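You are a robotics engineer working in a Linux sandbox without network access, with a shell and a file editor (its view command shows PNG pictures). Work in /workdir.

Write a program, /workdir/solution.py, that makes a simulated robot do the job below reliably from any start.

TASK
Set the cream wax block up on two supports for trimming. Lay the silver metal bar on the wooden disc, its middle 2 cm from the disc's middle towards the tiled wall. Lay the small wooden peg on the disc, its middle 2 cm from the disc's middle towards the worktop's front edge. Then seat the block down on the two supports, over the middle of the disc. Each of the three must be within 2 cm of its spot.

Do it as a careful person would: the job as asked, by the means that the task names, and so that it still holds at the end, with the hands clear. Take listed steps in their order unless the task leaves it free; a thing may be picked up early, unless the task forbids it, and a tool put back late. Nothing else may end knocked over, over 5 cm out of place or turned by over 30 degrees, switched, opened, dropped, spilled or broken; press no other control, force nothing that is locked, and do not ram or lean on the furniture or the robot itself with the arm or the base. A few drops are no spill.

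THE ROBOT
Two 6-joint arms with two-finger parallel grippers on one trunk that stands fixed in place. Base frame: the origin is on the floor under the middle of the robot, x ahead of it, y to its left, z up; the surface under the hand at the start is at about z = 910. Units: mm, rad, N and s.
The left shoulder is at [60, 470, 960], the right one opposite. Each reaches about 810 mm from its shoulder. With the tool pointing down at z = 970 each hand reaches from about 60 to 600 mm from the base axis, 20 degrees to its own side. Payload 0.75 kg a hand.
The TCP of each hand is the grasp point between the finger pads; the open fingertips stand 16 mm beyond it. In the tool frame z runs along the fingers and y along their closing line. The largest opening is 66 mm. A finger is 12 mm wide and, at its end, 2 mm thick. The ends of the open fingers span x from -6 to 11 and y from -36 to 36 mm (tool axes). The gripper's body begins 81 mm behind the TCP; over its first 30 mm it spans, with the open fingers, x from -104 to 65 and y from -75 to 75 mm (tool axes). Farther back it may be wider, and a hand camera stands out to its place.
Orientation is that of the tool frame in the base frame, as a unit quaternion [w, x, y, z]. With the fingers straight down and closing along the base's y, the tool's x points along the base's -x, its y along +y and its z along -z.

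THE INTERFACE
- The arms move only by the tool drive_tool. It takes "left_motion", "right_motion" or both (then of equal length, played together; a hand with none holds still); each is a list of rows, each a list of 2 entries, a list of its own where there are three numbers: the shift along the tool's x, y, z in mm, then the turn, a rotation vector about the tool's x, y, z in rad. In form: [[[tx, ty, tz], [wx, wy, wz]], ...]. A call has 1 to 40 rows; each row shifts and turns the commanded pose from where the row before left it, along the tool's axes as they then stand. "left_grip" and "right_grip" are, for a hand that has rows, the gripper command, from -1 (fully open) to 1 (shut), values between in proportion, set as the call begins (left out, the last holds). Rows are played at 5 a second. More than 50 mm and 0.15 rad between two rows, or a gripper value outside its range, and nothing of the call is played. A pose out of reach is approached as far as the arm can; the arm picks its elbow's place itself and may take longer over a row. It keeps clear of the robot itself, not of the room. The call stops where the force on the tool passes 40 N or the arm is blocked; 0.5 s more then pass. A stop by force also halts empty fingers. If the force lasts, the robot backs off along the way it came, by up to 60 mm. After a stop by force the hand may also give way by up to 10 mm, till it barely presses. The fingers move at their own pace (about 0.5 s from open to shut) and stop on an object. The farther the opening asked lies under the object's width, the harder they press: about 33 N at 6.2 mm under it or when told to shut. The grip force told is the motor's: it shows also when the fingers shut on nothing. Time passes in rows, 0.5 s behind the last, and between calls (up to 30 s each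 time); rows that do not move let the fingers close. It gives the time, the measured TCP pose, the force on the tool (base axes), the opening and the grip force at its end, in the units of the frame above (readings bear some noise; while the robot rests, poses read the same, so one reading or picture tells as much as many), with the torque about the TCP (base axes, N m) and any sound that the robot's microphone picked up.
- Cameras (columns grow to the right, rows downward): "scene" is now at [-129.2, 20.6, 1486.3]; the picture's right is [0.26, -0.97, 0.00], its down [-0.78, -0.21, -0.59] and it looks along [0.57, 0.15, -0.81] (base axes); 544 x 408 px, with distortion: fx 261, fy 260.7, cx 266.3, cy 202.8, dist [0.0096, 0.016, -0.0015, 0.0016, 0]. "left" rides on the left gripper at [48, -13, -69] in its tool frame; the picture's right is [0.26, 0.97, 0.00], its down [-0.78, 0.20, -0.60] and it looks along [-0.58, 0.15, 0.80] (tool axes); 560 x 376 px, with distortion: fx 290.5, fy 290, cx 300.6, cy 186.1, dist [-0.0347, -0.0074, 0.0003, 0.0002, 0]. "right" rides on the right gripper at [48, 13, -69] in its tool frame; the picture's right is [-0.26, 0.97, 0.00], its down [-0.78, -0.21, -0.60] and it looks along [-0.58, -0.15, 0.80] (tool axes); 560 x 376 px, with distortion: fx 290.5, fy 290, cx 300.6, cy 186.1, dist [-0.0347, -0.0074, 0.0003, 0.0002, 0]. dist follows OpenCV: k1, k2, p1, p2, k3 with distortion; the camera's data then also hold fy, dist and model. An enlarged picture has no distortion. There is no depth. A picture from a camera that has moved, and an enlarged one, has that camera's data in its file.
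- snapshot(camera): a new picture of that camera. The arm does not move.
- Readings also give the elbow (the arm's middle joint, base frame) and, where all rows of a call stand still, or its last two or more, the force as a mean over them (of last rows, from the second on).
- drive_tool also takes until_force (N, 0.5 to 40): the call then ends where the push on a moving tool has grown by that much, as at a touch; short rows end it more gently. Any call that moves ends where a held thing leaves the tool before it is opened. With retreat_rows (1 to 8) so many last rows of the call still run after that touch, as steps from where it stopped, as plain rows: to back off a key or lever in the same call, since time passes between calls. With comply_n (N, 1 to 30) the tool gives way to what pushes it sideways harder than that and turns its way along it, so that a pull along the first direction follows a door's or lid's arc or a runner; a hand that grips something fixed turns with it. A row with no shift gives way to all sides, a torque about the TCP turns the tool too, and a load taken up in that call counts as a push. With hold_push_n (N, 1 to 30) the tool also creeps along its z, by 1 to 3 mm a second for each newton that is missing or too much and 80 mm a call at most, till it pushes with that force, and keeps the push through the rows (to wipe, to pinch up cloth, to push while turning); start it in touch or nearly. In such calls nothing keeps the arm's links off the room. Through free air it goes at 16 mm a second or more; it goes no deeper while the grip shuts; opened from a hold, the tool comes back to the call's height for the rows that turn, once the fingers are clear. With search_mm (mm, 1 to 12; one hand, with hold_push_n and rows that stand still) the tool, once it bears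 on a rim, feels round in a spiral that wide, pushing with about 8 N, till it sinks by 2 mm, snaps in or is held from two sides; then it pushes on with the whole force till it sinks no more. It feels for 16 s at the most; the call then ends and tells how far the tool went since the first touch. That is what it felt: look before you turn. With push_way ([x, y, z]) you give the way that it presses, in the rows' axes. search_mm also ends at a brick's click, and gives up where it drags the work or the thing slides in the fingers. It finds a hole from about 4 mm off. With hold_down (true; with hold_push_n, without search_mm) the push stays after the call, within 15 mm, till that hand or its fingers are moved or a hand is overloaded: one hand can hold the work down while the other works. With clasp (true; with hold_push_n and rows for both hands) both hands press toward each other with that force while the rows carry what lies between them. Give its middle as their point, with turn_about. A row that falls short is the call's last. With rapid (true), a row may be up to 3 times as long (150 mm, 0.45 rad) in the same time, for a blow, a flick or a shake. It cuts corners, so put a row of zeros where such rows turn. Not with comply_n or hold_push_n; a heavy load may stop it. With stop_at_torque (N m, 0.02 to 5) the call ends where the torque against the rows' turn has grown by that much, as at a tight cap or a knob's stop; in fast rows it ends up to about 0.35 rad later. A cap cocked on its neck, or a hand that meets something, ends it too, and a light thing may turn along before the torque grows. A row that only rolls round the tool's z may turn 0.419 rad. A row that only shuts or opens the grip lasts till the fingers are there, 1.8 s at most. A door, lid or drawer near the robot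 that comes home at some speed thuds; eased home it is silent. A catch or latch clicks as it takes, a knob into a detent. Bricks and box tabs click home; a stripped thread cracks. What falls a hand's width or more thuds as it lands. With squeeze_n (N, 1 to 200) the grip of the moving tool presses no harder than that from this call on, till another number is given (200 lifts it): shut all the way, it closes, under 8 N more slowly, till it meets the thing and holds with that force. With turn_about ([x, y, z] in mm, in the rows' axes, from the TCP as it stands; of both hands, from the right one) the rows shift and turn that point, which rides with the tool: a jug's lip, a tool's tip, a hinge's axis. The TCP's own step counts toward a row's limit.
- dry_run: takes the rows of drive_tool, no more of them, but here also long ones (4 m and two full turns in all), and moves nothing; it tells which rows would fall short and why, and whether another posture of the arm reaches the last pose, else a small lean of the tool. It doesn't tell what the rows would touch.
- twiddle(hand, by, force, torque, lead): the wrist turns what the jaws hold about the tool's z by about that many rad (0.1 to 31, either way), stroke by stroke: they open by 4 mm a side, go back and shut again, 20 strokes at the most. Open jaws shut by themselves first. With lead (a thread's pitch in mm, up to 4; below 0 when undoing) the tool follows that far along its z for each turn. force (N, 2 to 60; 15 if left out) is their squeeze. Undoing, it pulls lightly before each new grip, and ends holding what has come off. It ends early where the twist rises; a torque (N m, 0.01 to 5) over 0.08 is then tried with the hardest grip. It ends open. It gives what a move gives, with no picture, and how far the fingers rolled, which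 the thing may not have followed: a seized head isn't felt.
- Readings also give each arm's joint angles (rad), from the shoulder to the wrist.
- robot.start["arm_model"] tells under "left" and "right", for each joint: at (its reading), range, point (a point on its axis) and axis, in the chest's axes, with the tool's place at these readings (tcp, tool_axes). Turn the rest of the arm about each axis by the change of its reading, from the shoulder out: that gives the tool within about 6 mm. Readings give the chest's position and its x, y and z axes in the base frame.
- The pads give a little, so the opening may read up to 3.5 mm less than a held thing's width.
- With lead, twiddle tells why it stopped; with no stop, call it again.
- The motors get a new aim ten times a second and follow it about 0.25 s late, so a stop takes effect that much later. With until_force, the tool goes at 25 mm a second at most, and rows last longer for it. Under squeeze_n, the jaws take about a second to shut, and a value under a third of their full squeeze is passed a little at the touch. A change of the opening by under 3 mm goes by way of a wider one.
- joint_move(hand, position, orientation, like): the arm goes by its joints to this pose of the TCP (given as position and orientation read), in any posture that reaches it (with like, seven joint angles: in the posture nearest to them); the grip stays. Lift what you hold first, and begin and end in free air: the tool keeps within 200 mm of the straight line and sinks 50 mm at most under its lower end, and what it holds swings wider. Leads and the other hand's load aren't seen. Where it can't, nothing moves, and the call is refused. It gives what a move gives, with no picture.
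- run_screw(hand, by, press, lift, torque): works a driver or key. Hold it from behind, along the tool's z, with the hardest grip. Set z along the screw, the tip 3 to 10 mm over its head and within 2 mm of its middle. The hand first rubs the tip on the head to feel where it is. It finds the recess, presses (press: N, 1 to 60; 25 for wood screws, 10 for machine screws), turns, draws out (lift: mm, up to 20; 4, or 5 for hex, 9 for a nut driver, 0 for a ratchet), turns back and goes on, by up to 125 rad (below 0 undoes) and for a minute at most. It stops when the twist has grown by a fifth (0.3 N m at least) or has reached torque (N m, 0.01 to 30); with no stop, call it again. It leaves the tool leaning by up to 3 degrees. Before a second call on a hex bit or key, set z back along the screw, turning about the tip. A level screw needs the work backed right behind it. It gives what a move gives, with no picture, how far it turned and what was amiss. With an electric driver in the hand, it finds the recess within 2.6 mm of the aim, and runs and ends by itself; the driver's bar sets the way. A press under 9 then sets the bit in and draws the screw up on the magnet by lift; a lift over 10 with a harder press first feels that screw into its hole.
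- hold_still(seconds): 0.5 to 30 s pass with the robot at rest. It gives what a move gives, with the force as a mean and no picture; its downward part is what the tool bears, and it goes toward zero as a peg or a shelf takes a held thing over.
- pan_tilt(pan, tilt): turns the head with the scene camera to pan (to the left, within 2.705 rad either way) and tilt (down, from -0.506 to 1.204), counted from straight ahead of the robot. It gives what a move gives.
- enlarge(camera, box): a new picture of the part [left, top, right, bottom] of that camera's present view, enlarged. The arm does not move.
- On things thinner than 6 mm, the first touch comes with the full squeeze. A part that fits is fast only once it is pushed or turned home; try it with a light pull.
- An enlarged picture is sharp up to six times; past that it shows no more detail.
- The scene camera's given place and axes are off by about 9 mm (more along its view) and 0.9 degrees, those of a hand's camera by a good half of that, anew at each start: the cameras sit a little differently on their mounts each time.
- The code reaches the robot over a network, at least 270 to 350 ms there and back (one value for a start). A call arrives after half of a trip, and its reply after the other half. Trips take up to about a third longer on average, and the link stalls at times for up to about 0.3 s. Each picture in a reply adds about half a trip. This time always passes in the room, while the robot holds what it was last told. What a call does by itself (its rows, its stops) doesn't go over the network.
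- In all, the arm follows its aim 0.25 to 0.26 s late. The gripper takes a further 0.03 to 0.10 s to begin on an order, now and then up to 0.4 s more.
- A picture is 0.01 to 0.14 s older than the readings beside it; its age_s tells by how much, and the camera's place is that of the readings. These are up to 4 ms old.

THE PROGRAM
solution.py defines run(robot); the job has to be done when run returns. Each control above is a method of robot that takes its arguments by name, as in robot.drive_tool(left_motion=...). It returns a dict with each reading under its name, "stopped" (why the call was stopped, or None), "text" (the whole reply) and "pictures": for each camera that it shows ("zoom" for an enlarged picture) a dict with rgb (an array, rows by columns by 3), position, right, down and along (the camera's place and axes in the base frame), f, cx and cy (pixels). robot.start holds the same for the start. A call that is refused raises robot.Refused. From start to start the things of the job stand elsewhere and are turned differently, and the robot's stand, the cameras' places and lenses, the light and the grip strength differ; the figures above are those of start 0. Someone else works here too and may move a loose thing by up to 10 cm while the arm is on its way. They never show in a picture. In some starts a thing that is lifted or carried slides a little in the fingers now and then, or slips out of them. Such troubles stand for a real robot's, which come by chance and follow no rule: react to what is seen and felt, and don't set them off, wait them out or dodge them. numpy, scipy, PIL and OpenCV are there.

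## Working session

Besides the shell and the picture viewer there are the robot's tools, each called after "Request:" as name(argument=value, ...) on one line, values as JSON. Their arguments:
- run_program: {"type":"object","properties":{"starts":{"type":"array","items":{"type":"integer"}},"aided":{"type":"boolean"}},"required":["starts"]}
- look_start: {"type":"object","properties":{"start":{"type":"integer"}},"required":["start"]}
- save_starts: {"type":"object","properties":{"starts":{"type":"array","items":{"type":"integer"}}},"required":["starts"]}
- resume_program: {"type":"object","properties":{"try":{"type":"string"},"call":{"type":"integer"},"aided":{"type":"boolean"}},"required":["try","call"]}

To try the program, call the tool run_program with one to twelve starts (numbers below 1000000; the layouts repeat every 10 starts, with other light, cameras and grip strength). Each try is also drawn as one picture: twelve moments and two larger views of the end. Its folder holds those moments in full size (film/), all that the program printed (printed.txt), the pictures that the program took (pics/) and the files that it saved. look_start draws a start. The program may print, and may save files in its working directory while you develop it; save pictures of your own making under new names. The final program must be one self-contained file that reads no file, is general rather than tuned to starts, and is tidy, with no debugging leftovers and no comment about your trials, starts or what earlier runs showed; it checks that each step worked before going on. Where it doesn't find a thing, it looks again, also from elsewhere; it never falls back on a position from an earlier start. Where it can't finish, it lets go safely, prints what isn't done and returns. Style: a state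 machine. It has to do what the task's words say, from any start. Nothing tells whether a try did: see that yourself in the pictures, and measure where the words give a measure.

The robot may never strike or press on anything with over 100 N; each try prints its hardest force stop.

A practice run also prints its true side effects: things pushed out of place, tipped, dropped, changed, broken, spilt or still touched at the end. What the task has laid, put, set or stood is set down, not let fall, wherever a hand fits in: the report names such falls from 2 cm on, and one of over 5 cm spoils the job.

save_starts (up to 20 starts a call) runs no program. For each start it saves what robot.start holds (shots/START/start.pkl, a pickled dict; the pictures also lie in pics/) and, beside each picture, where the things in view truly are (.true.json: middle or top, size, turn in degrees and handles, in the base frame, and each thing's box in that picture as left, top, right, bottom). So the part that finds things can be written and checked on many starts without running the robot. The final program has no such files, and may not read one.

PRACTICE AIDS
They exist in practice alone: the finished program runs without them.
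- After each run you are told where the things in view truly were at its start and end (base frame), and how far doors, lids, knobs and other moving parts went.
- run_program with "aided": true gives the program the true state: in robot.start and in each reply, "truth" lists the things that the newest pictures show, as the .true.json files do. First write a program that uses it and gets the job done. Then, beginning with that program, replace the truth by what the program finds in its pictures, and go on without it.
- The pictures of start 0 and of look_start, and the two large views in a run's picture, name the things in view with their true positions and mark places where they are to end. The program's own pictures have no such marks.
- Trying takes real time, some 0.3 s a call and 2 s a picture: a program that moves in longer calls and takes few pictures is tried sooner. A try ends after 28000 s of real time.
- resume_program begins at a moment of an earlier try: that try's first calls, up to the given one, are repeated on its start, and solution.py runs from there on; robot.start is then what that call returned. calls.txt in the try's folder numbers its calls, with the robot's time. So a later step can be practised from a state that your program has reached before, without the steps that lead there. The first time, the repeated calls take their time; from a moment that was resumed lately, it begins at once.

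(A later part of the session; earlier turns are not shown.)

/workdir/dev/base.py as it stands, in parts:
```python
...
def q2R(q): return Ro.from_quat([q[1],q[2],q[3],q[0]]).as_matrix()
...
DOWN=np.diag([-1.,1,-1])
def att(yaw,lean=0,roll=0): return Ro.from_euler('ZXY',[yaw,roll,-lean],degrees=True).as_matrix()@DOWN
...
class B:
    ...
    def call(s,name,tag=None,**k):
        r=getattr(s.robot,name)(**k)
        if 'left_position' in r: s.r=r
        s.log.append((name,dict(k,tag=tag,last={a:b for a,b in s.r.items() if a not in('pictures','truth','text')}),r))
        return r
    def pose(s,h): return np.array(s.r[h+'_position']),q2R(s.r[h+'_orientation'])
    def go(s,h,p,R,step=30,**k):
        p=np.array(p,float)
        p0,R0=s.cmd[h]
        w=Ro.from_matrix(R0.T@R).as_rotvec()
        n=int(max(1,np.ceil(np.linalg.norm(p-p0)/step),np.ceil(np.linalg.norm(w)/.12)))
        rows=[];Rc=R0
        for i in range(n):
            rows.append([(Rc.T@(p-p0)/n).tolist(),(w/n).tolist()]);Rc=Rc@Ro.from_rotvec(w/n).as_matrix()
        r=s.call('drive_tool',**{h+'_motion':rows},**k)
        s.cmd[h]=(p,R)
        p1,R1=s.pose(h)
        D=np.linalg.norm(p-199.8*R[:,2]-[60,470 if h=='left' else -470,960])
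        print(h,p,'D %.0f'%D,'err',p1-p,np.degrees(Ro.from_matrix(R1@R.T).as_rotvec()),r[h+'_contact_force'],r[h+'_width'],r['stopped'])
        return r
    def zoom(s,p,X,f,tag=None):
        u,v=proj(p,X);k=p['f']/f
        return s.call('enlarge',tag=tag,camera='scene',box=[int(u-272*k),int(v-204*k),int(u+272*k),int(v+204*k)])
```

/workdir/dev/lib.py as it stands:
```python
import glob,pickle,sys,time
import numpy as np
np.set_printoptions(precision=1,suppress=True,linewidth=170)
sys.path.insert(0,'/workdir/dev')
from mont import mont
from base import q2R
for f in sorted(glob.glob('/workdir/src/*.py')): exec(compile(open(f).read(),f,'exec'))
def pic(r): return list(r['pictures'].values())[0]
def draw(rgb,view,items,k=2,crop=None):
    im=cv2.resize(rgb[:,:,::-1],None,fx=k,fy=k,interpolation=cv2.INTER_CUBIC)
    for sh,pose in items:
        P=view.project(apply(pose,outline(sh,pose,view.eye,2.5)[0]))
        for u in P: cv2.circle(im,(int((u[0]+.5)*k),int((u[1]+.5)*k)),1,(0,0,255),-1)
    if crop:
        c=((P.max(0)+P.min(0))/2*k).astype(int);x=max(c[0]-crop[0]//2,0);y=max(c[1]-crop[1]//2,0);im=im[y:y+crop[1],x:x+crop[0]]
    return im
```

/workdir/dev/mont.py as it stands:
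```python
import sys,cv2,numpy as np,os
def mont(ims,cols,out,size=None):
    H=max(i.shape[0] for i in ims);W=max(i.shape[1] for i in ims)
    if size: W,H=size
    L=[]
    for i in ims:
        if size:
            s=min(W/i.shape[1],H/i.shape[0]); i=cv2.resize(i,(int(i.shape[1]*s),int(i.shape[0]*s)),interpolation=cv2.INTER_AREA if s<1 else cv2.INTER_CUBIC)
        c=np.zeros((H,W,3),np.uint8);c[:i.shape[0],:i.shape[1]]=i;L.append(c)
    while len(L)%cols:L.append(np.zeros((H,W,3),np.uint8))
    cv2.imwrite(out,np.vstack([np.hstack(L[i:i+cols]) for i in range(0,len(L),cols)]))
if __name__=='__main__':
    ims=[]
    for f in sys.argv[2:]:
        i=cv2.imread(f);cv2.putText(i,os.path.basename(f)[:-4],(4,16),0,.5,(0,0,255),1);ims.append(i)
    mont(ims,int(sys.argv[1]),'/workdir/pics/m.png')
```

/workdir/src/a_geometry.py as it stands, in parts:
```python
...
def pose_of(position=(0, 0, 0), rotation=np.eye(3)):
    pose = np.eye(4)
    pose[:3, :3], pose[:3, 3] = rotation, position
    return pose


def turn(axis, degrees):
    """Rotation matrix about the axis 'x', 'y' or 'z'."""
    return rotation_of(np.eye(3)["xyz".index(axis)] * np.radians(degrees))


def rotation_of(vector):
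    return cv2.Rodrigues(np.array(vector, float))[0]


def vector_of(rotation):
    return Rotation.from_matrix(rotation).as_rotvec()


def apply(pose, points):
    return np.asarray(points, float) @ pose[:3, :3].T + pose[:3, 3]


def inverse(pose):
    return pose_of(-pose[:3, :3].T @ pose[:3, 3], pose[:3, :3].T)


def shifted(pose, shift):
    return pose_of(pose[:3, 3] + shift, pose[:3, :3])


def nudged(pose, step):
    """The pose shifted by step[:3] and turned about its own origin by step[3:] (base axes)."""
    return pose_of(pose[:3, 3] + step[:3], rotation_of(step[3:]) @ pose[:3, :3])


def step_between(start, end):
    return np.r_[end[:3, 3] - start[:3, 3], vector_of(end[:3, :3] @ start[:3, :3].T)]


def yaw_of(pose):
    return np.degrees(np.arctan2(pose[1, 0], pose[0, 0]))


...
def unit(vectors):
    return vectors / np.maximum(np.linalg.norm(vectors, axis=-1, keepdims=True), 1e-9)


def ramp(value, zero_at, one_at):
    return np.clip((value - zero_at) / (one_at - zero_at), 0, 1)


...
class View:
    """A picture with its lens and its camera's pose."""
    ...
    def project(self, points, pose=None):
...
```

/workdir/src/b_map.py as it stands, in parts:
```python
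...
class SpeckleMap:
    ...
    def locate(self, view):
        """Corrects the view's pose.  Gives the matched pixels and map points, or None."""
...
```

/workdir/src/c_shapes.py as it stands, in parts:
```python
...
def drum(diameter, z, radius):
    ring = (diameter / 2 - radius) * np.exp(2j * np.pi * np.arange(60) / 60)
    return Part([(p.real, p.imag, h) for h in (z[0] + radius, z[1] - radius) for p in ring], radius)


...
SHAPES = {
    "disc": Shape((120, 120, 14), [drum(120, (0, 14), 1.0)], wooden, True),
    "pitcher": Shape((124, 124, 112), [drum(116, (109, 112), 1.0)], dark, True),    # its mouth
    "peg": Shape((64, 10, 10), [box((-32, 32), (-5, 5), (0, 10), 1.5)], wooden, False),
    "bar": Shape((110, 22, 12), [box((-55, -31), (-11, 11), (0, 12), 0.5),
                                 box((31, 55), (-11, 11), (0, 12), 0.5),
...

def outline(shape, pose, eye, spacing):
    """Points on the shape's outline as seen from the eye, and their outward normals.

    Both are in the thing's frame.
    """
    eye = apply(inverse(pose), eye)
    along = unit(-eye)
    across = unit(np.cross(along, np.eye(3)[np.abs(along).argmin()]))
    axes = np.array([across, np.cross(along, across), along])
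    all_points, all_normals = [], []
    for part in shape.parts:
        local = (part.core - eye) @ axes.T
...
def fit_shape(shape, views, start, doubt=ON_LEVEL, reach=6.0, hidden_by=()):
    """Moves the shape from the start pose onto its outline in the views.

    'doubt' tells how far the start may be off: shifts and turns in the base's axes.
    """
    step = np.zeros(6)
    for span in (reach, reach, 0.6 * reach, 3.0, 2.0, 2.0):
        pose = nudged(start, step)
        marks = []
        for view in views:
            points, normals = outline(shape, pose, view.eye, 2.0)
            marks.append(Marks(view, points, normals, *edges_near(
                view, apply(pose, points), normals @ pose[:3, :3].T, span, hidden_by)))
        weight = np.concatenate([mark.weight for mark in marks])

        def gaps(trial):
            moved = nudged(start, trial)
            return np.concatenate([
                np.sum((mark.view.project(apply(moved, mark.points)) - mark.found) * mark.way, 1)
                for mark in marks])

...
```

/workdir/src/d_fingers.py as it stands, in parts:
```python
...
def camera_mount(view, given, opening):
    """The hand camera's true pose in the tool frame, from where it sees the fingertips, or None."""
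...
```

View /workdir/pics/m.png

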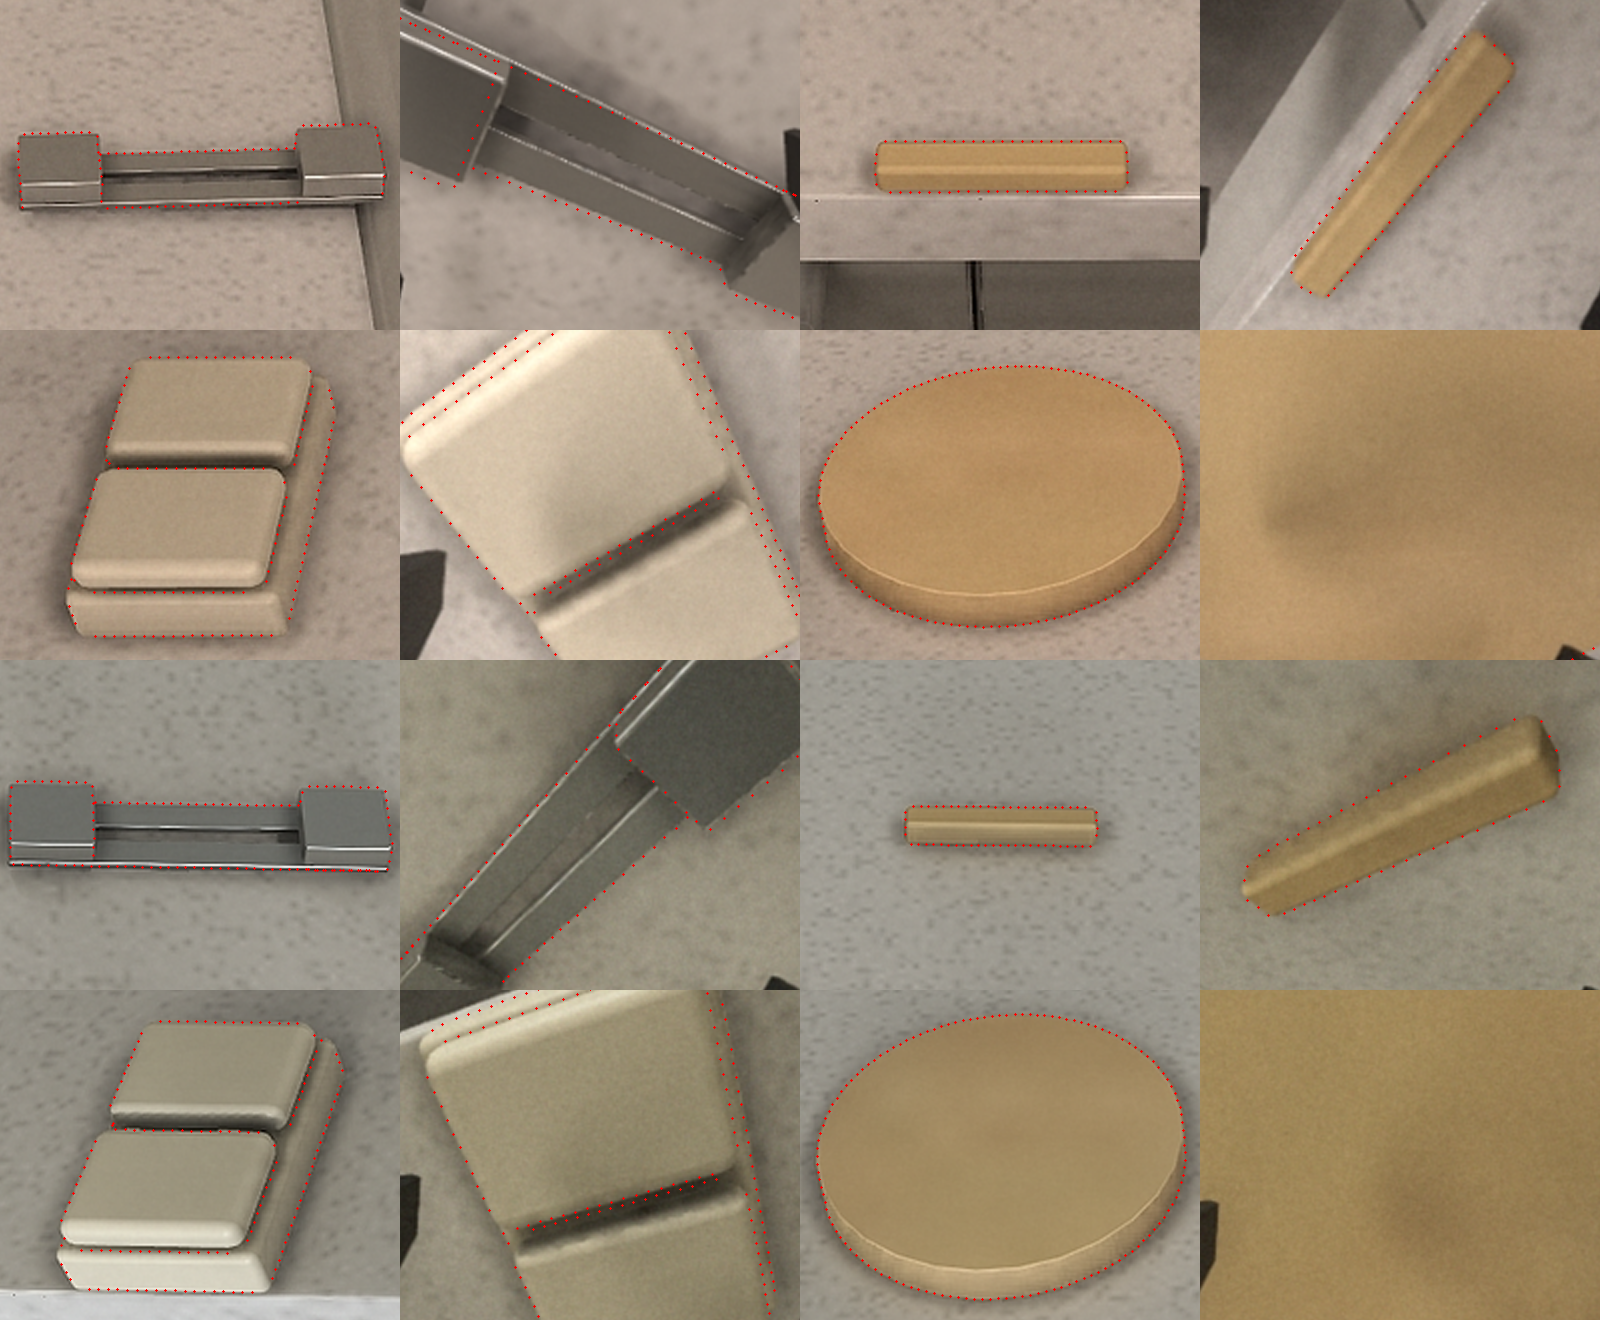

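```bash
cd /workdir; cp dev/base.py solution.py; sed -i 's/^        print(h,p,/        if 0: print(h,p,/' solution.py; cat >> solution.py <<'E'
def run(robot):
    b=B(robot)
    b.go('right',[270,-470,1120],DOWN)
    b.call('pan_tilt',pan=0.0,tilt=0.8)
    p=b.call('snapshot',tag='wide',camera='scene')['pictures']['scene']
    for yaw,lean in((0,0),(-80,0),(-80,35),(10,45)):
        b.go('left',[350,80,1020],att(yaw,lean))
        P,R=b.pose('left');b.zoom(p,P-R[:,2]*100,620,'g')
    # what happens to the commanded pose out of reach, and after a stop
    R=att(-45,10)
    b.go('left',[400,100,1020],R);print(b.pose('left')[0])
    r=b.go('left',[520,-20,1020],R);print(b.pose('left')[0],r['stopped'],r['text'][-300:])
    b.go('left',[400,100,1020],R);print(b.pose('left')[0])
    pickle.dump(b.log,open('log.pkl','wb'))
E
```

```text
(no output)
```

Request:
run_program(starts=[1], aided=true)

```text
start 1: the program ran to its end; ended at 26 s after 14 calls; force stops 0; side effects: none; picture: runs/005_start1/film.png
truly, at the start (base frame, mm): wick centring bar middle [443.0, -1.0, 916.0], turned 90.0 degrees; large wooden lid middle [646.0, 212.0, 917.0], turned 90.0 degrees; plain wooden peg middle [461.0, 110.0, 915.0], turned 180.0 degrees; soy wax block middle [483.0, 214.0, 924.0], turned 180.0 degrees; used pitcher middle [671.0, 406.0, 966.0], turned 110.0 degrees
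truly, at the end (base frame, mm): wick centring bar middle [443.0, -1.0, 916.0], turned 90.0 degrees; large wooden lid middle [646.0, 212.0, 917.0], turned 90.0 degrees; plain wooden peg middle [461.0, 110.0, 915.0], turned 180.0 degrees; soy wax block middle [483.0, 214.0, 924.0], turned 180.0 degrees; used pitcher middle [671.0, 406.0, 966.0], turned 110.0 degrees
[ 398.7  100.8 1021.7]
[ 456.3   43.9 1021. ] None 
right_joint angles: [-0.037, -0.466, 0.0, 1.833, 0.019, 1.784, -0.028]
right_elbow: [-22.0, -466.9, 1255.1]
left joints allow a turn about the tool's z of: [2.967, -2.967]
chest position: [0.1, -0.1, 959.9]
chest axes: [[1.0, 0.0, 0.0], [0.0, 1.0, 0.0], [0.0, 0.0, 1.0]]
head pan, tilt: [0.0, 0.798]
[ 337.4  162.1 1013.5]
```

```bash
cd /workdir/dev; cat > t9.py <<'E'
from lib import *
log=pickle.load(open(sorted(glob.glob('/workdir/runs/005_*/log.pkl'))[-1],'rb'))
BOX=[((-35,35),(-75,75),(-112,-75)),((-104,-35),(-25,25),(-130,-81)),((35,65),(-30,30),(-112,-55)),((-35,35),(-45,45),(-230,-112))]
out=[]
for n,k,r in log:
    if k.get('tag')=='g':
        v=View(pic(r));T=pose_of(k['last']['left_position'],q2R(k['last']['left_orientation']))
        T=nudged(T,np.r_[6,-2,-5,np.radians([-2.4,3,1.8])])
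        im=cv2.resize((255*(pic(r)['rgb'][:,:,::-1]/255.)**.5).astype('u1'),None,fx=1.4,fy=1.4)
        for b in BOX:
            C=np.array(list(itertools.product(*b)));U=(v.project(apply(T,C))*1.4).astype(int)
            for i in range(8):
                for j in range(i):
                    if (C[i]!=C[j]).sum()==1: cv2.line(im,U[i].tolist(),U[j].tolist(),(0,255,255),1)
        out.append(im)
mont(out,2,'/workdir/pics/m.png')
E
python3 t9.py
```

```text
(no output)
```

View /workdir/pics/m.png

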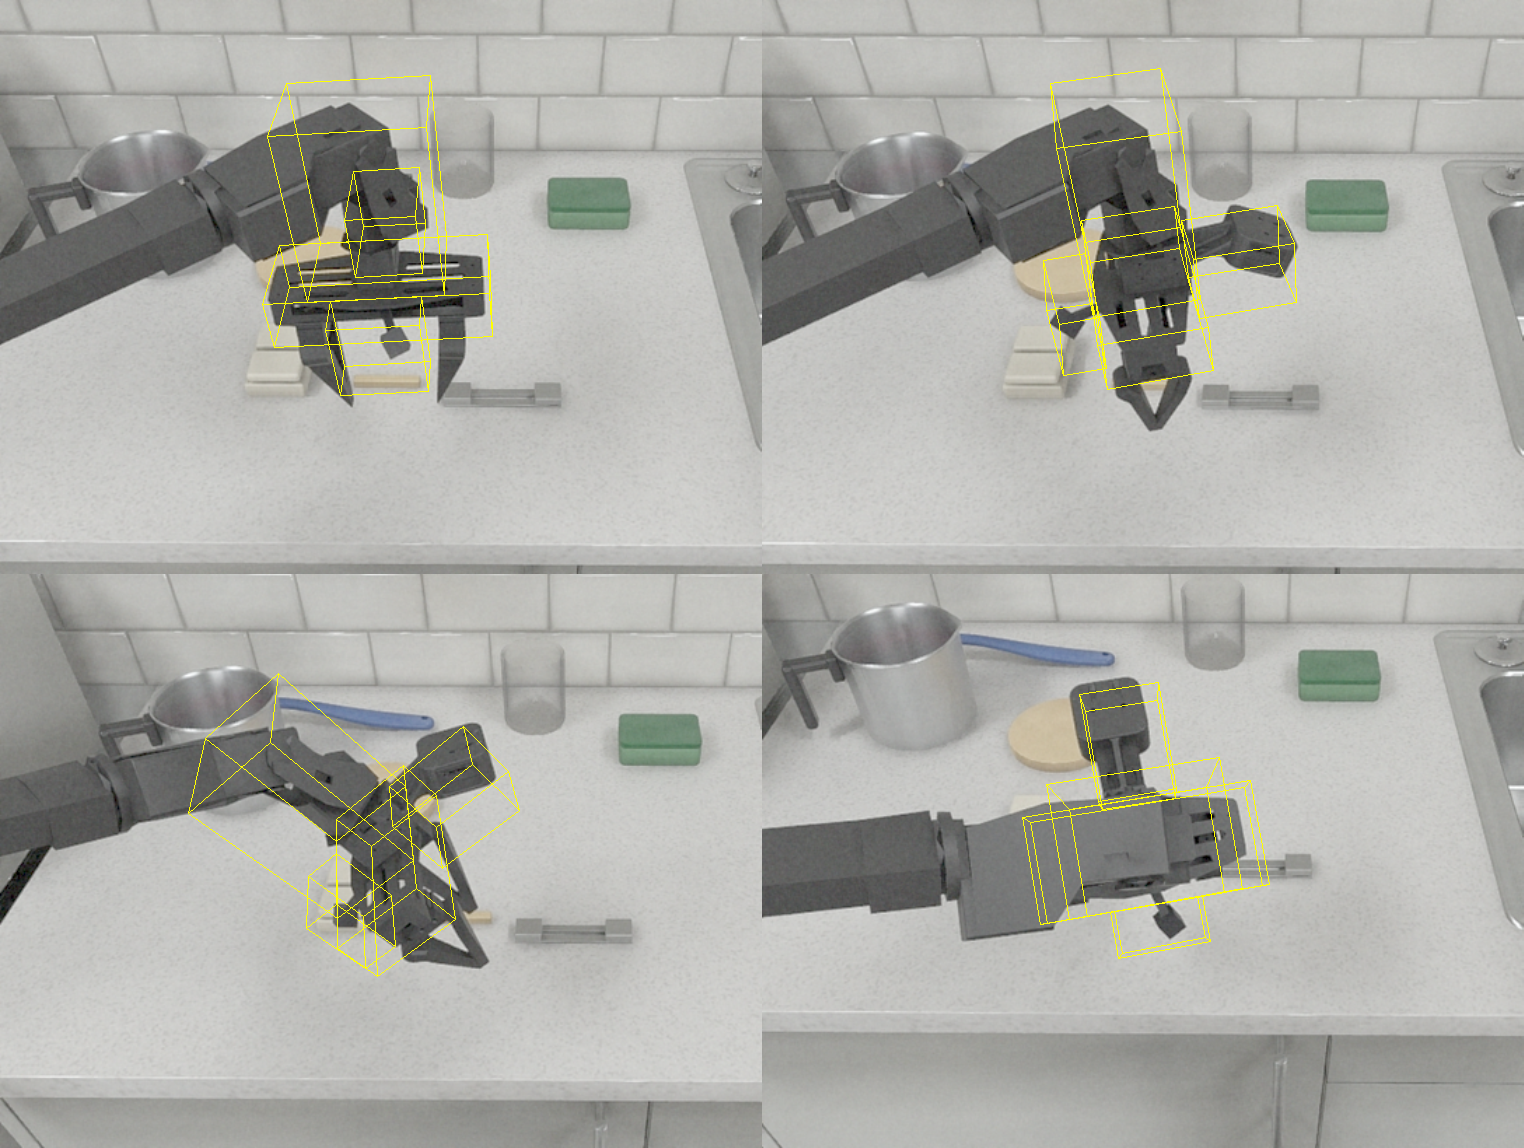

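```bash
cd /workdir; python3 - <<'E'
s=open('/workdir/src/c_shapes.py').read()
s=s.replace('drum(120, (0, 14), 1.0)','drum(119.4, (0, 14), 1.0)')
s=s.replace("shifts and turns in the base's axes.","shifts and turns in the thing's own axes.")
s=s.replace('''    step = np.zeros(6)
    for span in''','''    def moved_by(step):
        return start @ nudged(np.eye(4), step)

    step = np.zeros(6)
    for span in''').replace('nudged(start, step)','moved_by(step)').replace('nudged(start, trial)','moved_by(trial)')
s=s.replace('''    def moved_by(step):
''','''    doubt = np.array([*doubt[:5], 0.001 if shape.round else doubt[5]])

    def moved_by(step):
''')
open('/workdir/src/c_shapes.py','w').write(s)
E
cat > src/e_arm.py <<'E'
# ---------------------------------------------------------------- the arms

FULL_OPENING = 66.0
FINGERS_DOWN = np.diag([-1.0, 1.0, -1.0])


class Interrupted(Exception):
    """A move ended early."""


def attitude(heading, lean=0.0, roll=0.0):
    """The tool pointing down, its camera facing the heading, its fingers leaning that way."""
    return turn("z", heading) @ turn("x", roll) @ turn("y", -lean) @ FINGERS_DOWN


class Arm:
    """One arm.  Its poses are true ones, as the cameras have them, unless called 'read' or 'aim'."""

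    def __init__(self, robot, name):
        self.robot, self.name = robot, name
        model = robot.start["arm_model"][name]
        _, shoulder, _, elbow, _, wrist, _ = np.array(model["point"])
        self.shoulder = shoulder + robot.start["chest position"]
        self.upper_arm, self.forearm, self.hand = (
            np.linalg.norm(link) for link in (elbow - shoulder, wrist - elbow, model["tcp"] - wrist))
        self.ranges = np.array(model["range"])
        self.side = np.sign(self.shoulder[1])
        self.error = np.zeros(6)    # from the read pose to the true one
        self.take_readings(robot.start)
        self.aim = self.read        # the commanded pose
        self.given_mount = None
        self.mount = None

    def take_readings(self, reply):
        w, x, y, z = reply[self.name + "_orientation"]
        self.read = pose_of(reply[self.name + "_position"], Rotation.from_quat([x, y, z, w]).as_matrix())
        self.opening = reply[self.name + "_width"]

    @property
    def pose(self):
        return nudged(self.read, self.error)

    @property
    def rest_pose(self):
        return nudged(pose_of(self.shoulder + [200, -10 * self.side, 140], attitude(0)), self.error)

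    # -- kinematics, of poses as they are read

    def wrist_from_shoulder(self, read):
        return read[:3, 3] - self.hand * read[:3, 2] - self.shoulder

    def spare_reach(self, read):
        return self.upper_arm + self.forearm - np.linalg.norm(self.wrist_from_shoulder(read))

    def pulled_in(self, read, spare):
        """The pose, drawn level towards the shoulder till the arm has that much reach to spare."""
        wrist = self.wrist_from_shoulder(read)
        limit = np.sqrt((self.upper_arm + self.forearm - spare) ** 2 - wrist[2] ** 2)
        return shifted(read, wrist * [1, 1, 0] * min(limit / np.hypot(*wrist[:2]) - 1, 0))

    def forearm_axes(self, read):
        wrist = self.wrist_from_shoulder(read)
        span = np.linalg.norm(wrist)
        cosine = (span ** 2 + self.forearm ** 2 - self.upper_arm ** 2) / (2 * span * self.forearm)
        pitch = np.arccos(wrist[2] / span) + np.arccos(np.clip(cosine, -1, 1))
        return rotation_of([0, 0, np.arctan2(wrist[1], wrist[0])]) @ rotation_of([0, pitch, 0])

    def wrist_angles(self, read):
        """The sizes of the last three joints' angles."""
        m = self.forearm_axes(read).T @ read[:3, :3]
        return np.abs([np.arctan2(m[1, 2], m[0, 2]), np.arccos(np.clip(m[2, 2], -1, 1)),
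                       np.arctan2(m[2, 1], -m[2, 0])])

    def between(self, start, end, shares):
        """Poses on a straight line.  The hand turns the way round that its wrist allows."""
        ends = []
        for pose in (start, end):
            heading, roll, pitch = Rotation.from_matrix(pose[:3, :3] @ FINGERS_DOWN).as_euler("ZXY", True)
            wrist = self.wrist_from_shoulder(pose)
            outward = np.degrees(np.arctan2(wrist[1], wrist[0]))
            ends.append(np.r_[pose[:3, 3], outward + (heading - outward + 180) % 360 - 180, -pitch, roll])
        mixes = [ends[0] + share * (ends[1] - ends[0]) for share in shares]
        return [pose_of(mix[:3], attitude(*mix[3:])) for mix in mixes]

    # -- moving

    def play(self, aims, opening=None):
        """Drives through these commanded poses, one a row."""
        for first in range(0, len(aims), 40):
            chunk = aims[first:first + 40]
            steps = [inverse(a) @ b for a, b in zip([self.aim] + chunk, chunk)]
            order = {self.name + "_motion": [[step[:3, 3].tolist(), vector_of(step[:3, :3]).tolist()]
                                             for step in steps]}
            if opening is not None:
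                order[self.name + "_grip"] = float(np.clip(1 - 2 * opening / FULL_OPENING, -1, 1))
            reply = self.robot.drive_tool(**order)
            self.take_readings(reply)
            if reply["stopped"]:
                self.aim = self.read
                raise Interrupted(reply["stopped"])
            self.aim = chunk[-1]

    def glide(self, start, end, speed):
        """Commanded poses that ease from one to the other at this top speed (mm/s)."""
        probe = step_between(*self.between(start, end, (0.45, 0.55))) * 10
        rows = 1.5 * max(np.linalg.norm(probe[:3]) * 5 / speed, np.linalg.norm(probe[3:]) / 0.13)
        time = np.linspace(0, 1, int(rows) + 2)[1:]
        return [self.pulled_in(aim, 2.5) for aim in self.between(start, end, time ** 2 * (3 - 2 * time))]

    def move(self, poses, speed=200.0, opening=None):
        """Passes through the poses, without making up for the soft joints' lag."""
        aims = [self.aim]
        for pose in poses:
            aims += self.glide(aims[-1], nudged(pose, -self.error), speed)
        self.play(aims[1:], opening)

    def close_in(self, pose, speed=60.0, opening=None):
        """Moves the commanded pose by what the hand still lacks to this pose."""
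        self.play(self.glide(self.aim, nudged(self.aim, step_between(self.pose, pose)), speed), opening)

    def step(self, shift, speed=60.0):
        self.play(self.glide(self.aim, shifted(self.aim, shift), speed))

    def rise_to(self, z, speed=80.0):
        """Goes straight up to a height, which takes a higher command on these joints."""
        for extra in (15, 3, 3):
            if self.pose[2, 3] < z - 6:
                self.step(UP * (z - self.pose[2, 3] + extra), speed)

    def grip(self, opening):
        self.play([self.aim] * 2, opening)

    # -- seeing

    def look(self, worktop):
        """Takes a picture and corrects the hand's pose by it.  Gives the view and its matches."""
        if self.given_mount is None:
            self.take_readings(self.robot.hold_still(seconds=0.5))
        view = View(self.robot.snapshot(camera=self.name)["pictures"][self.name])
        if self.given_mount is None:
            self.given_mount = inverse(self.read) @ view.pose
        self.read = view.pose @ inverse(self.given_mount)
        if self.mount is None:
            self.mount = camera_mount(view, self.given_mount, self.opening)
        if self.mount is None:
            return view, None
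        view.pose = self.pose @ self.mount
        matches = worktop.locate(view)
        self.error = step_between(self.read, view.pose @ inverse(self.mount))
        return view, matches


E
cat > src/f_plan.py <<'E'
# ---------------------------------------------------------------- planning

# Where the fingertips take each thing: places along it, height over its underside, the
# opening beforehand, and the roll of the hand (degrees) that is still harmless at the pick-up.
Hold = namedtuple("Hold", "places height opening easy_roll")
HOLDS = {
    "bar": Hold((-42,), 1.5, 46.0, 7.0),    # by a raised end: its middle is too thin
    "peg": Hold((0, -15), 1.5, 34.0, 7.0),
    "block": Hold((0, -10), 4.0, FULL_OPENING, 3.5),
}
LEANS = (0, 8, 16, 22, 28, 34, 40, -10)
ROLLS = (0, 3, -3, 6, -6, 9, -9, 12, -12, 16, -16, 20, -20, 25, -25)
RELEASE_GAP = 12.0    # how much wider than the thing the fingers open to let go

Choice = namedtuple("Choice", "cost tool grip")
Transfer = namedtuple("Transfer", "cost arm pick place")
NO_CHOICE = Choice(np.inf, None, None)


def box_points(x, y, z, spacing=20.0):
    axes = [np.linspace(low, high, int(np.ceil((high - low) / spacing)) + 1) for low, high in (x, y, z)]
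    return np.array(list(itertools.product(*axes)))


HAND_BODY = np.vstack([box_points((-35, 35), (-75, 75), (-112, -75)),     # the fingers' rail
                       box_points((-104, -50), (-27, 27), (-135, -85)),   # the bracket behind
                       box_points((45, 65), (-28, 28), (-100, -55)),      # the camera
                       box_points((-35, 35), (-45, 45), (-225, -130), 30)])
FINGER = np.array([(x, y, z) for z, low, high, thickness in (
    (16, -1, 10, 2), (8, -3, 12, 6), (0, -6, 13, 9), (-10, -10, 16, 14), (-22, -16, 20, 20),
    (-40, -25, 27, 24), (-60, -25, 27, 24)) for x in (low, (low + high) / 2, high) for y in (0, thickness)])


def hand_points(arm, tool, opening):
    """Points on the hand and the forearm's front half."""
    finger = FINGER + [0, opening / 2, 0]
    forearm = pose_of(arm.shoulder + arm.wrist_from_shoulder(tool), arm.forearm_axes(tool))
    return np.vstack([apply(tool, np.vstack([HAND_BODY, finger, finger * [1, -1, 1]])),
                      apply(forearm, FOREARM)])


FOREARM = box_points((-45, 45), (-45, 45), (-180, 0), 45)


def clearance(points, name, pose):
    """The least distance of the points from a thing; zero if one is inside it."""
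    local, size = apply(inverse(pose), points), np.array(SHAPES[name].size)
    if SHAPES[name].round:
        sideways = np.maximum(np.linalg.norm(local[:, :2], axis=1) - size[0] / 2, 0)
    else:
        sideways = np.linalg.norm(np.maximum(np.abs(local[:, :2]) - size[:2] / 2, 0), axis=1)
    return np.hypot(sideways, np.maximum(local[:, 2] - size[2], 0)).min()


def crowding(points, things):
    """The cost of coming this near to the things."""
    cost = 0.0
    for name, pose in things.items():
        least, ample = (12, 35) if name == "pitcher" else (0.5, 7)
        gap = clearance(points, name, pose)
        cost += np.inf if gap < least else 4 * ramp(gap, ample, least) ** 2
    return cost


def posture_cost(arm, tool, opening, things):
    """The cost of holding the tool there: infinite where the arm cannot, or would hit something."""
    read = nudged(tool, -arm.error)
    spare = arm.spare_reach(read)
    if spare < 9 or np.hypot(*arm.wrist_from_shoulder(read)[:2]) < 160:
        return np.inf
    angles = arm.wrist_angles(read)
    if np.any(angles > arm.ranges[4:, 1] - [0.4, 0.1, 0.4]):
        return np.inf
    return (2.5 * ramp(spare, 35, 9) ** 2 + (angles[2] / 1.8) ** 4
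            + crowding(hand_points(arm, tool, opening), things))


def grip_on(name, place, lean):
    """The tool's pose in the thing's frame."""
    rotation, slant = attitude(0, lean), np.radians(lean)
    tip = [place + 3 * np.tan(slant), 0, HOLDS[name].height + TIP_HALF_WIDTH * abs(np.sin(slant))]
    return pose_of(tip - rotation @ TIP, rotation)


def best_tool_pose(arm, thing, grip, opening, easy_roll, low_width, things):
    """The cheapest way to have the hand at a thing's pose: from either end, rolled as need be.

    A rolled hand is raised so that what spans 'low_width' does not dip into the ground.
    """
    best = NO_CHOICE
    for roll, heading in itertools.product(ROLLS, (0, 180)):
        cost = (roll / easy_roll) ** 2
        if cost >= min(best.cost, 12):
            break
        lift = UP * low_width / 2 * abs(np.sin(np.radians(roll)))
        tool = thing @ pose_of(lift, turn("z", heading) @ turn("x", roll)) @ grip
        cost += posture_cost(arm, tool, opening, things)
        if cost < best.cost:
            best = Choice(cost, tool, grip)
    return best


def others(things, name):
    return {other: pose for other, pose in things.items() if other != name}


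def plan_pick(arm, name, pose, grip, things):
    hold = HOLDS[name]
    return best_tool_pose(arm, pose, grip, hold.opening, hold.easy_roll, hold.opening,
                          others(things, name))


def plan_place(arm, name, target, grip, things):
    width = SHAPES[name].size[1]
    return best_tool_pose(arm, target, grip, min(width + RELEASE_GAP, FULL_OPENING), 8.0, width,
                          others(things, name))


def plan_transfer(arms, name, start, target, things):
    """The cheapest arm and grip that take a thing from the start to the target in one go."""
    best = Transfer(np.inf, None, None, None)
    for lean, place, arm in itertools.product(LEANS, HOLDS[name].places, arms):
        cost = (lean / 25) ** 2 + (place != HOLDS[name].places[0]) * 0.7
        if cost >= best.cost:
            continue
        grip = grip_on(name, place, lean)
        put = plan_place(arm, name, target, grip, things)
        if cost + put.cost >= best.cost:
            continue
        pick = plan_pick(arm, name, start, grip, things)
        if cost + put.cost + pick.cost < best.cost:
            best = Transfer(cost + put.cost + pick.cost, arm, pick, put)
    return best


def route(arm, start, end, things):
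    """Waypoints from the start to the end, swerving round the pitcher where it is in the way."""
    if "pitcher" not in things:
        return [end]
    pitcher = things["pitcher"]
    thirds = arm.between(start, end, (0.3, 0.7))
    options = [[end]] + [
        [shifted(pose, away * unit((pose[:3, 3] - pitcher[:3, 3]) * [1, 1, 0]) + up * UP)
         for pose in thirds] + [end]
        for away, up in ((30, 0), (60, 0), (100, 0), (40, 50), (0, 120))]

    def gap(poses):
        return min(clearance(hand_points(arm, pose, FULL_OPENING), "pitcher", pitcher) for pose in poses)

    enough = min(45, gap([start, end]) - 2)
    gaps = [gap([pose for a, b in zip([start] + option, option)
                 for pose in arm.between(a, b, np.linspace(0, 1, 12))]) for option in options]
    return options[int(np.argmax(np.minimum(gaps, enough)))]


# ---------------------------------------------------------------- where the things belong

STEPS = ("bar", "peg", "block")
SPOTS = {"bar": 20.0, "peg": -20.0, "block": 0.0}    # from the disc's middle towards the wall
DISC_TOP = WORKTOP_Z + SHAPES["disc"].size[2]
SEAT_HEIGHT = 11.5    # of the block's underside over the disc, on the bar's ends and the peg


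def spot_of(name, disc):
    return disc[:3, 3] * [1, 1, 0] + SPOTS[name] * TO_WALL + DISC_TOP * UP


def target_of(name, disc, yaw, bar=None):
    """The pose to give a thing when the supports run along this yaw.

    The block lies lengthwise on both raised ends of the bar.  Where the supports are
    askew, bar and block each give way by half of what would put them out of line.
    """
    rotation = turn("z", yaw)
    along, spot = rotation[:, 0], spot_of(name, disc)
    in_line = (spot_of("bar", disc) + spot_of("block", disc)) / 2 if bar is None else bar[:3, 3]
    share = 0.5 if name == "peg" else 1.0
    spot = spot + along * share * ((in_line - spot) @ along)
    return pose_of(spot + UP * SEAT_HEIGHT * (name == "block"), rotation)


def supports_yaw(arms, things):
    """The supports' direction: along the wall, or as near to that as the arms can work."""
    fixed = {name: pose for name, pose in things.items() if name not in STEPS}

    def cost(skew):
        total = (skew / 10) ** 2
        for name in STEPS:
            target = target_of(name, things["disc"], 90 + skew)
            total += min(30, *(
                (lean / 25) ** 2
                + plan_place(arm, name, target, grip_on(name, HOLDS[name].places[-1], lean), fixed).cost
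                for arm in arms for lean in LEANS))
        return total

    return 90 + min(range(-30, 31, 5), key=cost)


E
cat > dev/layouts.py <<'E'
from lib import *
import json
class FR:
    start=pickle.load(open('/workdir/shots/0/start.pkl','rb'))
def layout(i):
    T={}
    for j in(i,i+10):
      for c in ['scene','left','right']:
        for t in json.load(open(f'/workdir/shots/{j}/pics/000_{c}.true.json'))['things']: T[t['name'].split()[-1]]=np.array(t['centre'])*[1,1,0]+[0,0,910]
    return {'disc':pose_of(T['lid']),'bar':pose_of(T['bar'],turn('z',90)),'peg':pose_of(T['peg'],turn('z',90)),'block':pose_of(T['block']),'pitcher':pose_of(T['pitcher']+[9,-25,0])}
def ang(T):
    h,r,p=Rotation.from_matrix(T[:3,:3]@FINGERS_DOWN).as_euler('ZXY',True);return '(h%.0f l%.0f r%.0f)'%(h,-p,r)
if __name__=='__main__':
  arms=[Arm(FR,n) for n in('left','right')]
  for i in range(10):
    th=layout(i);t=time.time();yaw=supports_yaw(arms,th);print(i,'yaw',yaw,'%.1fs'%(time.time()-t))
    for n in STEPS:
        t=time.time();tg=target_of(n,th['disc'],yaw);p=plan_transfer(arms,n,th[n],tg,th)
        if p.arm: print('   ',n,'%.1f'%p.cost,p.arm.name,'pick',ang(p.pick.tool),'%.0f'%p.arm.spare_reach(p.pick.tool),'place',ang(p.place.tool),'%.0f'%p.arm.spare_reach(p.place.tool),'pit %.0f'%min(clearance(hand_points(p.arm,x.tool,66),'pitcher',th['pitcher']) for x in(p.pick,p.place)),len(route(p.arm,shifted(p.pick.tool,UP*50),shifted(p.place.tool,UP*35),th)),'%.1fs'%(time.time()-t))
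        else: print('   ',n,'none')
        th[n]=tg
E
cd dev; python3 layouts.py
```

```text
0 yaw 95 1.0s
    bar 4.6 left pick (h-90 l22 r0) 93 place (h-85 l22 r-0) 23 pit 82 1 0.1s
    peg 3.8 left pick (h-90 l16 r0) 225 place (h-85 l16 r0) 29 pit 135 1 0.1s
    block 1.3 left pick (h-0 l22 r0) 155 place (h-85 l22 r3) 28 pit 64 1 0.1s
1 yaw 105 1.0s
    bar none
    peg 7.3 left pick (h-90 l22 r0) 90 place (h-75 l22 r3) 11 pit 26 1 0.1s
    block 4.9 left pick (h-0 l22 r0) 146 place (h-75 l22 r12) 15 pit 30 1 0.1s
2 yaw 100 0.9s
    bar 5.0 left pick (h-90 l28 r-0) 87 place (h-80 l28 r0) 26 pit 55 1 0.1s
    peg 4.2 left pick (h-90 l22 r0) 107 place (h-80 l22 r0) 27 pit 81 1 0.1s
    block 1.9 left pick (h-0 l28 r0) 284 place (h-80 l28 r3) 27 pit 77 1 0.1s
3 yaw 90 1.2s
    bar 3.2 left pick (h-90 l8 r0) 39 place (h-90 l8 r0) 78 pit 60 1 0.1s
    peg 6.1 left pick (h-90 l34 r3) 24 place (h-90 l34 r0) 143 pit 74 1 0.1s
    block 0.2 left pick (h-0 l-0 r0) 258 place (h-90 l-0 r3) 57 pit 68 1 0.0s
4 yaw 105 1.0s
    bar 13.2 left pick (h-90 l28 r9) 12 place (h-75 l28 r-3) 24 pit 12 1 0.1s
    peg 4.4 left pick (h-90 l22 r0) 140 place (h-75 l22 r0) 24 pit 57 1 0.1s
    block 2.0 left pick (h-0 l28 r0) 254 place (h-75 l28 r3) 26 pit 53 3 0.1s
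5 yaw 90 1.1s
    bar 4.5 right pick (h90 l22 r0) 115 place (h90 l22 r0) 26 pit 163 1 0.1s
    peg 4.5 right pick (h90 l22 r0) 183 place (h90 l22 r0) 23 pit 135 1 0.1s
    block 0.8 left pick (h-0 l16 r0) 115 place (h-90 l16 r3) 42 pit 101 1 0.0s
6 yaw 100 0.9s
    bar 4.7 left pick (h-90 l28 r-0) 61 place (h-80 l28 r0) 29 pit 48 1 0.1s
    peg 4.4 left pick (h-90 l22 r0) 219 place (h-80 l22 r0) 24 pit 71 1 0.1s
    block 1.9 left pick (h-0 l28 r0) 170 place (h-80 l28 r3) 25 pit 70 1 0.1s
7 yaw 80 0.9s
    bar 4.3 right pick (h90 l22 r0) 280 place (h80 l22 r0) 31 pit 285 1 0.1s
    peg 3.9 right pick (h90 l16 r0) 110 place (h80 l16 r0) 26 pit 223 1 0.1s
    block 1.5 right pick (h-0 l22 r0) 102 place (h80 l22 r-3) 28 pit 194 1 0.1s
8 yaw 95 1.0s
    bar 3.5 left pick (h-90 l16 r0) 39 place (h-85 l16 r0) 45 pit 119 1 0.1s
    peg 3.2 left pick (h-90 l8 r0) 166 place (h-85 l8 r-0) 32 pit 127 1 0.1s
    block 0.7 left pick (h-0 l16 r0) 177 place (h-85 l16 r3) 40 pit 33 1 0.0s
9 yaw 95 1.0s
    bar 7.4 right pick (h90 l40 r0) 59 place (h95 l40 r-3) 24 pit 260 1 0.1s
    peg 6.8 right pick (h90 l40 r0) 163 place (h95 l40 r0) 25 pit 235 1 0.1s
    block 1.0 left pick (h-0 l22 r0) 116 place (h-85 l22 r3) 41 pit 48 1 0.1s
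```

```bash
cd /workdir; python3 - <<'E'
s=open('/workdir/src/f_plan.py').read()
s=s.replace('Hold((-42,), 1.5','Hold((-42, 42), 1.5')
s=s.replace('''def others(things, name):
    return {other: pose for other, pose in things.items() if other != name}
''','''def obstacles(things, name, pose):
    """The things to keep clear of while handling one: not itself, nor the disc that bears it."""
    harmless = (name, "disc") if pose[2, 3] > DISC_TOP - 4 else (name,)
    return {other: place for other, place in things.items() if other not in harmless}
''').replace('''hold.opening,
                          others(things, name))''','''hold.opening,
                          obstacles(things, name, pose))''').replace('others(things, name))','obstacles(things, name, target))')
s=s.replace('''

FOREARM = box_points((-45, 45), (-45, 45), (-180, 0), 45)
''','').replace('FINGER = np','FOREARM = box_points((-45, 45), (-45, 45), (-180, 0), 45)\nFINGER = np')
s=s[:s.index('# ---------------------------------------------------------------- where the things belong')]
s+='''# ---------------------------------------------------------------- where the things belong

STEPS = ("bar", "peg", "block")
SPOTS = {"bar": 20.0, "peg": -20.0, "block": 0.0}    # from the disc's middle towards the wall
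SEAT_HEIGHT = 11.5    # of the block's underside over the disc, on the bar's ends and the peg

# The supports' direction, and a small shift of the whole where the arms are short of room.
Setting = namedtuple("Setting", "yaw shift")


def spot_of(name, disc):
    return disc[:3, 3] * [1, 1, 0] + SPOTS[name] * TO_WALL + DISC_TOP * UP


def target_of(name, things, setting):
    """The pose to give a thing, with those of the earlier steps lying as they do.

    The block lies lengthwise on both raised ends of the bar.  Where the supports run
    askew, each of the three gives way a little so that they stay in line.
    """
    spot = spot_of(name, things["disc"]) + setting.shift
    if name == "bar":
        rotation = turn("z", setting.yaw)
        return pose_of(spot - rotation[:, 0] * (SPOTS[name] * TO_WALL @ rotation[:, 0]) / 2, rotation)
    bar = pose_of(things["bar"][:3, 3] * [1, 1, 0] + DISC_TOP * UP, turn("z", yaw_of(things["bar"])))
    if name == "peg":
        return bar @ pose_of(apply(inverse(bar), spot) * [0.65, 1, 0])
    return bar @ pose_of([0, apply(inverse(bar), things["peg"][:3, 3])[1] / 2, SEAT_HEIGHT])


def choose_setting(arms, things):
    """Supports along the wall and right on their spots, or as near to that as the arms can work."""
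    fixed = {name: pose for name, pose in things.items() if name not in STEPS}

    def cost(setting):
        total = ((setting.yaw - 90) / 10) ** 2 + (np.linalg.norm(setting.shift) / 4) ** 2
        built = dict(fixed)
        for name in STEPS:
            built[name] = target_of(name, built, setting)
            best = 30.0
            for lean, place, arm in itertools.product(LEANS, HOLDS[name].places, arms):
                if grip_cost(name, place, lean) < best:
                    put = plan_place(arm, name, built[name], grip_on(name, place, lean), fixed)
                    best = min(best, grip_cost(name, place, lean) + put.cost)
            total += best
        return total

    plain = min((Setting(yaw, np.zeros(3)) for yaw in range(60, 121, 5)), key=cost)
    return min([plain] + [Setting(plain.yaw, 7 * turn("z", angle)[:, 0]) for angle in range(0, 360, 45)],
               key=cost)


'''
s=s.replace('''        cost = (lean / 25) ** 2 + (place != HOLDS[name].places[0]) * 0.7
''','''        cost = grip_cost(name, place, lean)
''').replace('''def best_tool_pose(''','''def grip_cost(name, place, lean):
    return (lean / 25) ** 2 + 0.7 * HOLDS[name].places.index(place)


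def best_tool_pose(''')
open('/workdir/src/f_plan.py','w').write(s)
s=open('/workdir/src/c_shapes.py').read()
s=s.replace('''}


def outline(''','''}
DISC_TOP = WORKTOP_Z + SHAPES["disc"].size[2]


def outline(''')
open('/workdir/src/c_shapes.py','w').write(s)
s=open('/workdir/dev/layouts.py').read()
s=s.replace('supports_yaw','choose_setting').replace("target_of(n,th['disc'],yaw)","target_of(n,th,yaw)").replace("p.arm.name,'pick'","p.arm.name,'%.0f'%apply(p.pick.grip,TIP)[0],'pick'").replace('in range(10)','in map(int,sys.argv[1:])')
open('/workdir/dev/layouts.py','w').write(s)
E
cd dev; python3 layouts.py 1 4 9
```

```text
1 yaw Setting(yaw=105, shift=array([0., 0., 0.])) 2.8s
    bar 7.6 left 45 pick (h-90 l40 r0) 52 place (h-75 l40 r12) 15 pit 29 1 0.1s
    peg 2.6 left 1 pick (h-90 l22 r0) 90 place (h-75 l22 r9) 29 pit 30 1 0.1s
    block 4.9 left 1 pick (h-0 l22 r0) 146 place (h-75 l22 r12) 15 pit 30 1 0.1s
4 yaw Setting(yaw=100, shift=array([0., 0., 0.])) 2.1s
    bar 9.2 left -40 pick (h-90 l28 r9) 12 place (h-80 l28 r0) 22 pit 13 1 0.1s
    peg 1.2 left 1 pick (h-90 l22 r0) 140 place (h-80 l22 r3) 28 pit 54 1 0.1s
    block 2.3 left 2 pick (h-0 l28 r0) 254 place (h-80 l28 r6) 28 pit 49 3 0.1s
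9 yaw Setting(yaw=95, shift=array([0., 0., 0.])) 1.0s
    bar 3.7 right -40 pick (h90 l34 r0) 49 place (h95 l34 r-6) 20 pit 249 1 0.1s
    peg 3.2 right 2 pick (h90 l34 r0) 151 place (h95 l34 r-6) 25 pit 231 1 0.1s
    block 1.0 left 1 pick (h-0 l22 r0) 116 place (h-85 l22 r3) 41 pit 48 1 0.1s
```

```bash
cd /workdir/dev; cat > t10.py <<'E'
from lib import *
np.set_printoptions(precision=2)
def ik(arm,T):
    w=arm.wrist_from_shoulder(T);D=np.linalg.norm(w);a,b=arm.upper_arm,arm.forearm
    bend=np.arccos(np.clip((D*D-a*a-b*b)/(2*a*b),-1,1));up=np.arccos(w[2]/D)-np.arctan2(b*np.sin(bend),a+b*np.cos(bend))
    m=arm.forearm_axes(T).T@T[:3,:3]
    return np.array([np.arctan2(w[1],w[0]),up-.196,bend+.196,np.arctan2(m[1,2],m[0,2]),np.arccos(m[2,2]),np.arctan2(m[2,1],-m[2,0])])
for s in (1,4,5,13,17,9):
    log=pickle.load(open(f'/workdir/runs/004_start{s}/log.pkl','rb'))
    class FR: start=log[0][2]
    for h in('left','right'):
        arm=Arm(FR,h);T=arm.read;sg=np.array([-1,1,1,-1,1,-1]) if h=='left' else np.ones(6)
        E=[];S=[];st=np.zeros(6);q0=ik(arm,T)
        for n,k,r in log:
            if h+'_motion' in k:
                for t,w in k[h+'_motion']:
                    T=T@pose_of(t,rotation_of(w));q=ik(arm,T);st=np.clip(st+(q-q0)/.02,-1,1);q0=q
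                if np.any(k[h+'_motion']): E.append(np.degrees(np.array(r[h+'_joint angles'])[[0,1,3,4,5,6]]*sg-q));S.append(st)
        E=np.array(E);S=np.array(S);o=[]
        for j in range(6):
            A=np.c_[np.ones(len(E)),S[:,j]];c=np.linalg.lstsq(A,E[:,j],rcond=None)[0];o.append('%5.2f %5.2f (%.2f)'%(*c,np.std(A@c-E[:,j])))
        print('%2d %5s'%(s,h),len(E),' | '.join(o))
E
python3 t10.py
```

```text
 1  left 15  0.02 -0.02 (0.17) |  0.64 -0.99 (0.55) | -0.06 -0.41 (0.48) |  8.06 144.43 (0.18) |  0.23 -0.30 (0.33) |  0.34 -0.30 (0.22)
 1 right 6 -0.59  0.28 (0.50) |  0.24 -0.62 (0.61) | -0.09  0.24 (0.67) | -1.21 145.07 (0.38) |  0.09 -0.50 (0.55) | 776.84 777.35 (0.67)
 4  left 12 -0.14  0.03 (0.13) |  0.37 -0.94 (0.47) |  0.16 -0.50 (0.42) | -1.50 -36.16 (0.35) |  0.03 -0.31 (0.21) | -0.06 -0.07 (0.33)
 4 right 9  0.49 -0.23 (0.32) |  0.70 -0.81 (0.69) |  0.52 -0.88 (0.37) | -7.57 58.36 (0.33) | -0.19 -0.28 (0.17) |  0.21 -0.03 (0.28)
 5  left 12 -0.00  0.11 (0.41) |  0.51 -0.83 (0.50) | -0.06 -0.23 (0.35) | -0.39 -1.01 (0.44) |  0.02 -0.40 (0.16) | -0.16  0.37 (0.44)
 5 right 15 -0.07  0.01 (0.31) |  0.52 -1.03 (0.59) |  0.12 -0.47 (0.47) | -4.91 -114.68 (0.27) |  0.12 -0.25 (0.40) |  0.22  0.38 (0.29)
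13  left 15 -0.01 -0.06 (0.11) |  0.60 -0.96 (0.61) | -0.05 -0.59 (0.42) |  0.99 -116.83 (0.20) |  0.31 -0.44 (0.33) |  1.22 -1.16 (0.18)
13 right 9 -0.35  0.11 (0.54) |  0.09 -0.88 (0.43) |  0.24 -0.52 (0.51) |  2.58 28.67 (0.38) |  0.17 -0.39 (0.23) | -0.23  0.22 (0.52)
17  left 6 -0.59 -0.39 (0.15) |  0.80 -0.51 (0.89) | -0.21 -0.13 (0.47) | -2.78 -1673.73 (0.05) |  0.24 -0.12 (0.35) | -0.33 -0.00 (0.30)
17 right 15  0.10 -0.11 (0.16) |  0.54 -0.76 (0.64) | -0.20 -0.63 (0.44) | 41.58 -177.39 (0.17) |  0.32 -0.38 (0.38) | -0.06 -0.29 (0.13)
 9  left 9  0.44  0.10 (0.37) |  0.52 -0.84 (0.54) | -0.10 -0.36 (0.41) | -0.32 -59.38 (0.29) |  0.24 -0.35 (0.24) | -124.22 124.42 (0.42)
 9 right 12  0.93 -0.65 (0.10) |  0.94 -0.91 (0.77) |  0.42 -0.57 (0.46) | -0.76 -2.49 (0.37) | -0.04 -0.22 (0.35) |  0.31 -0.11 (0.32)
```

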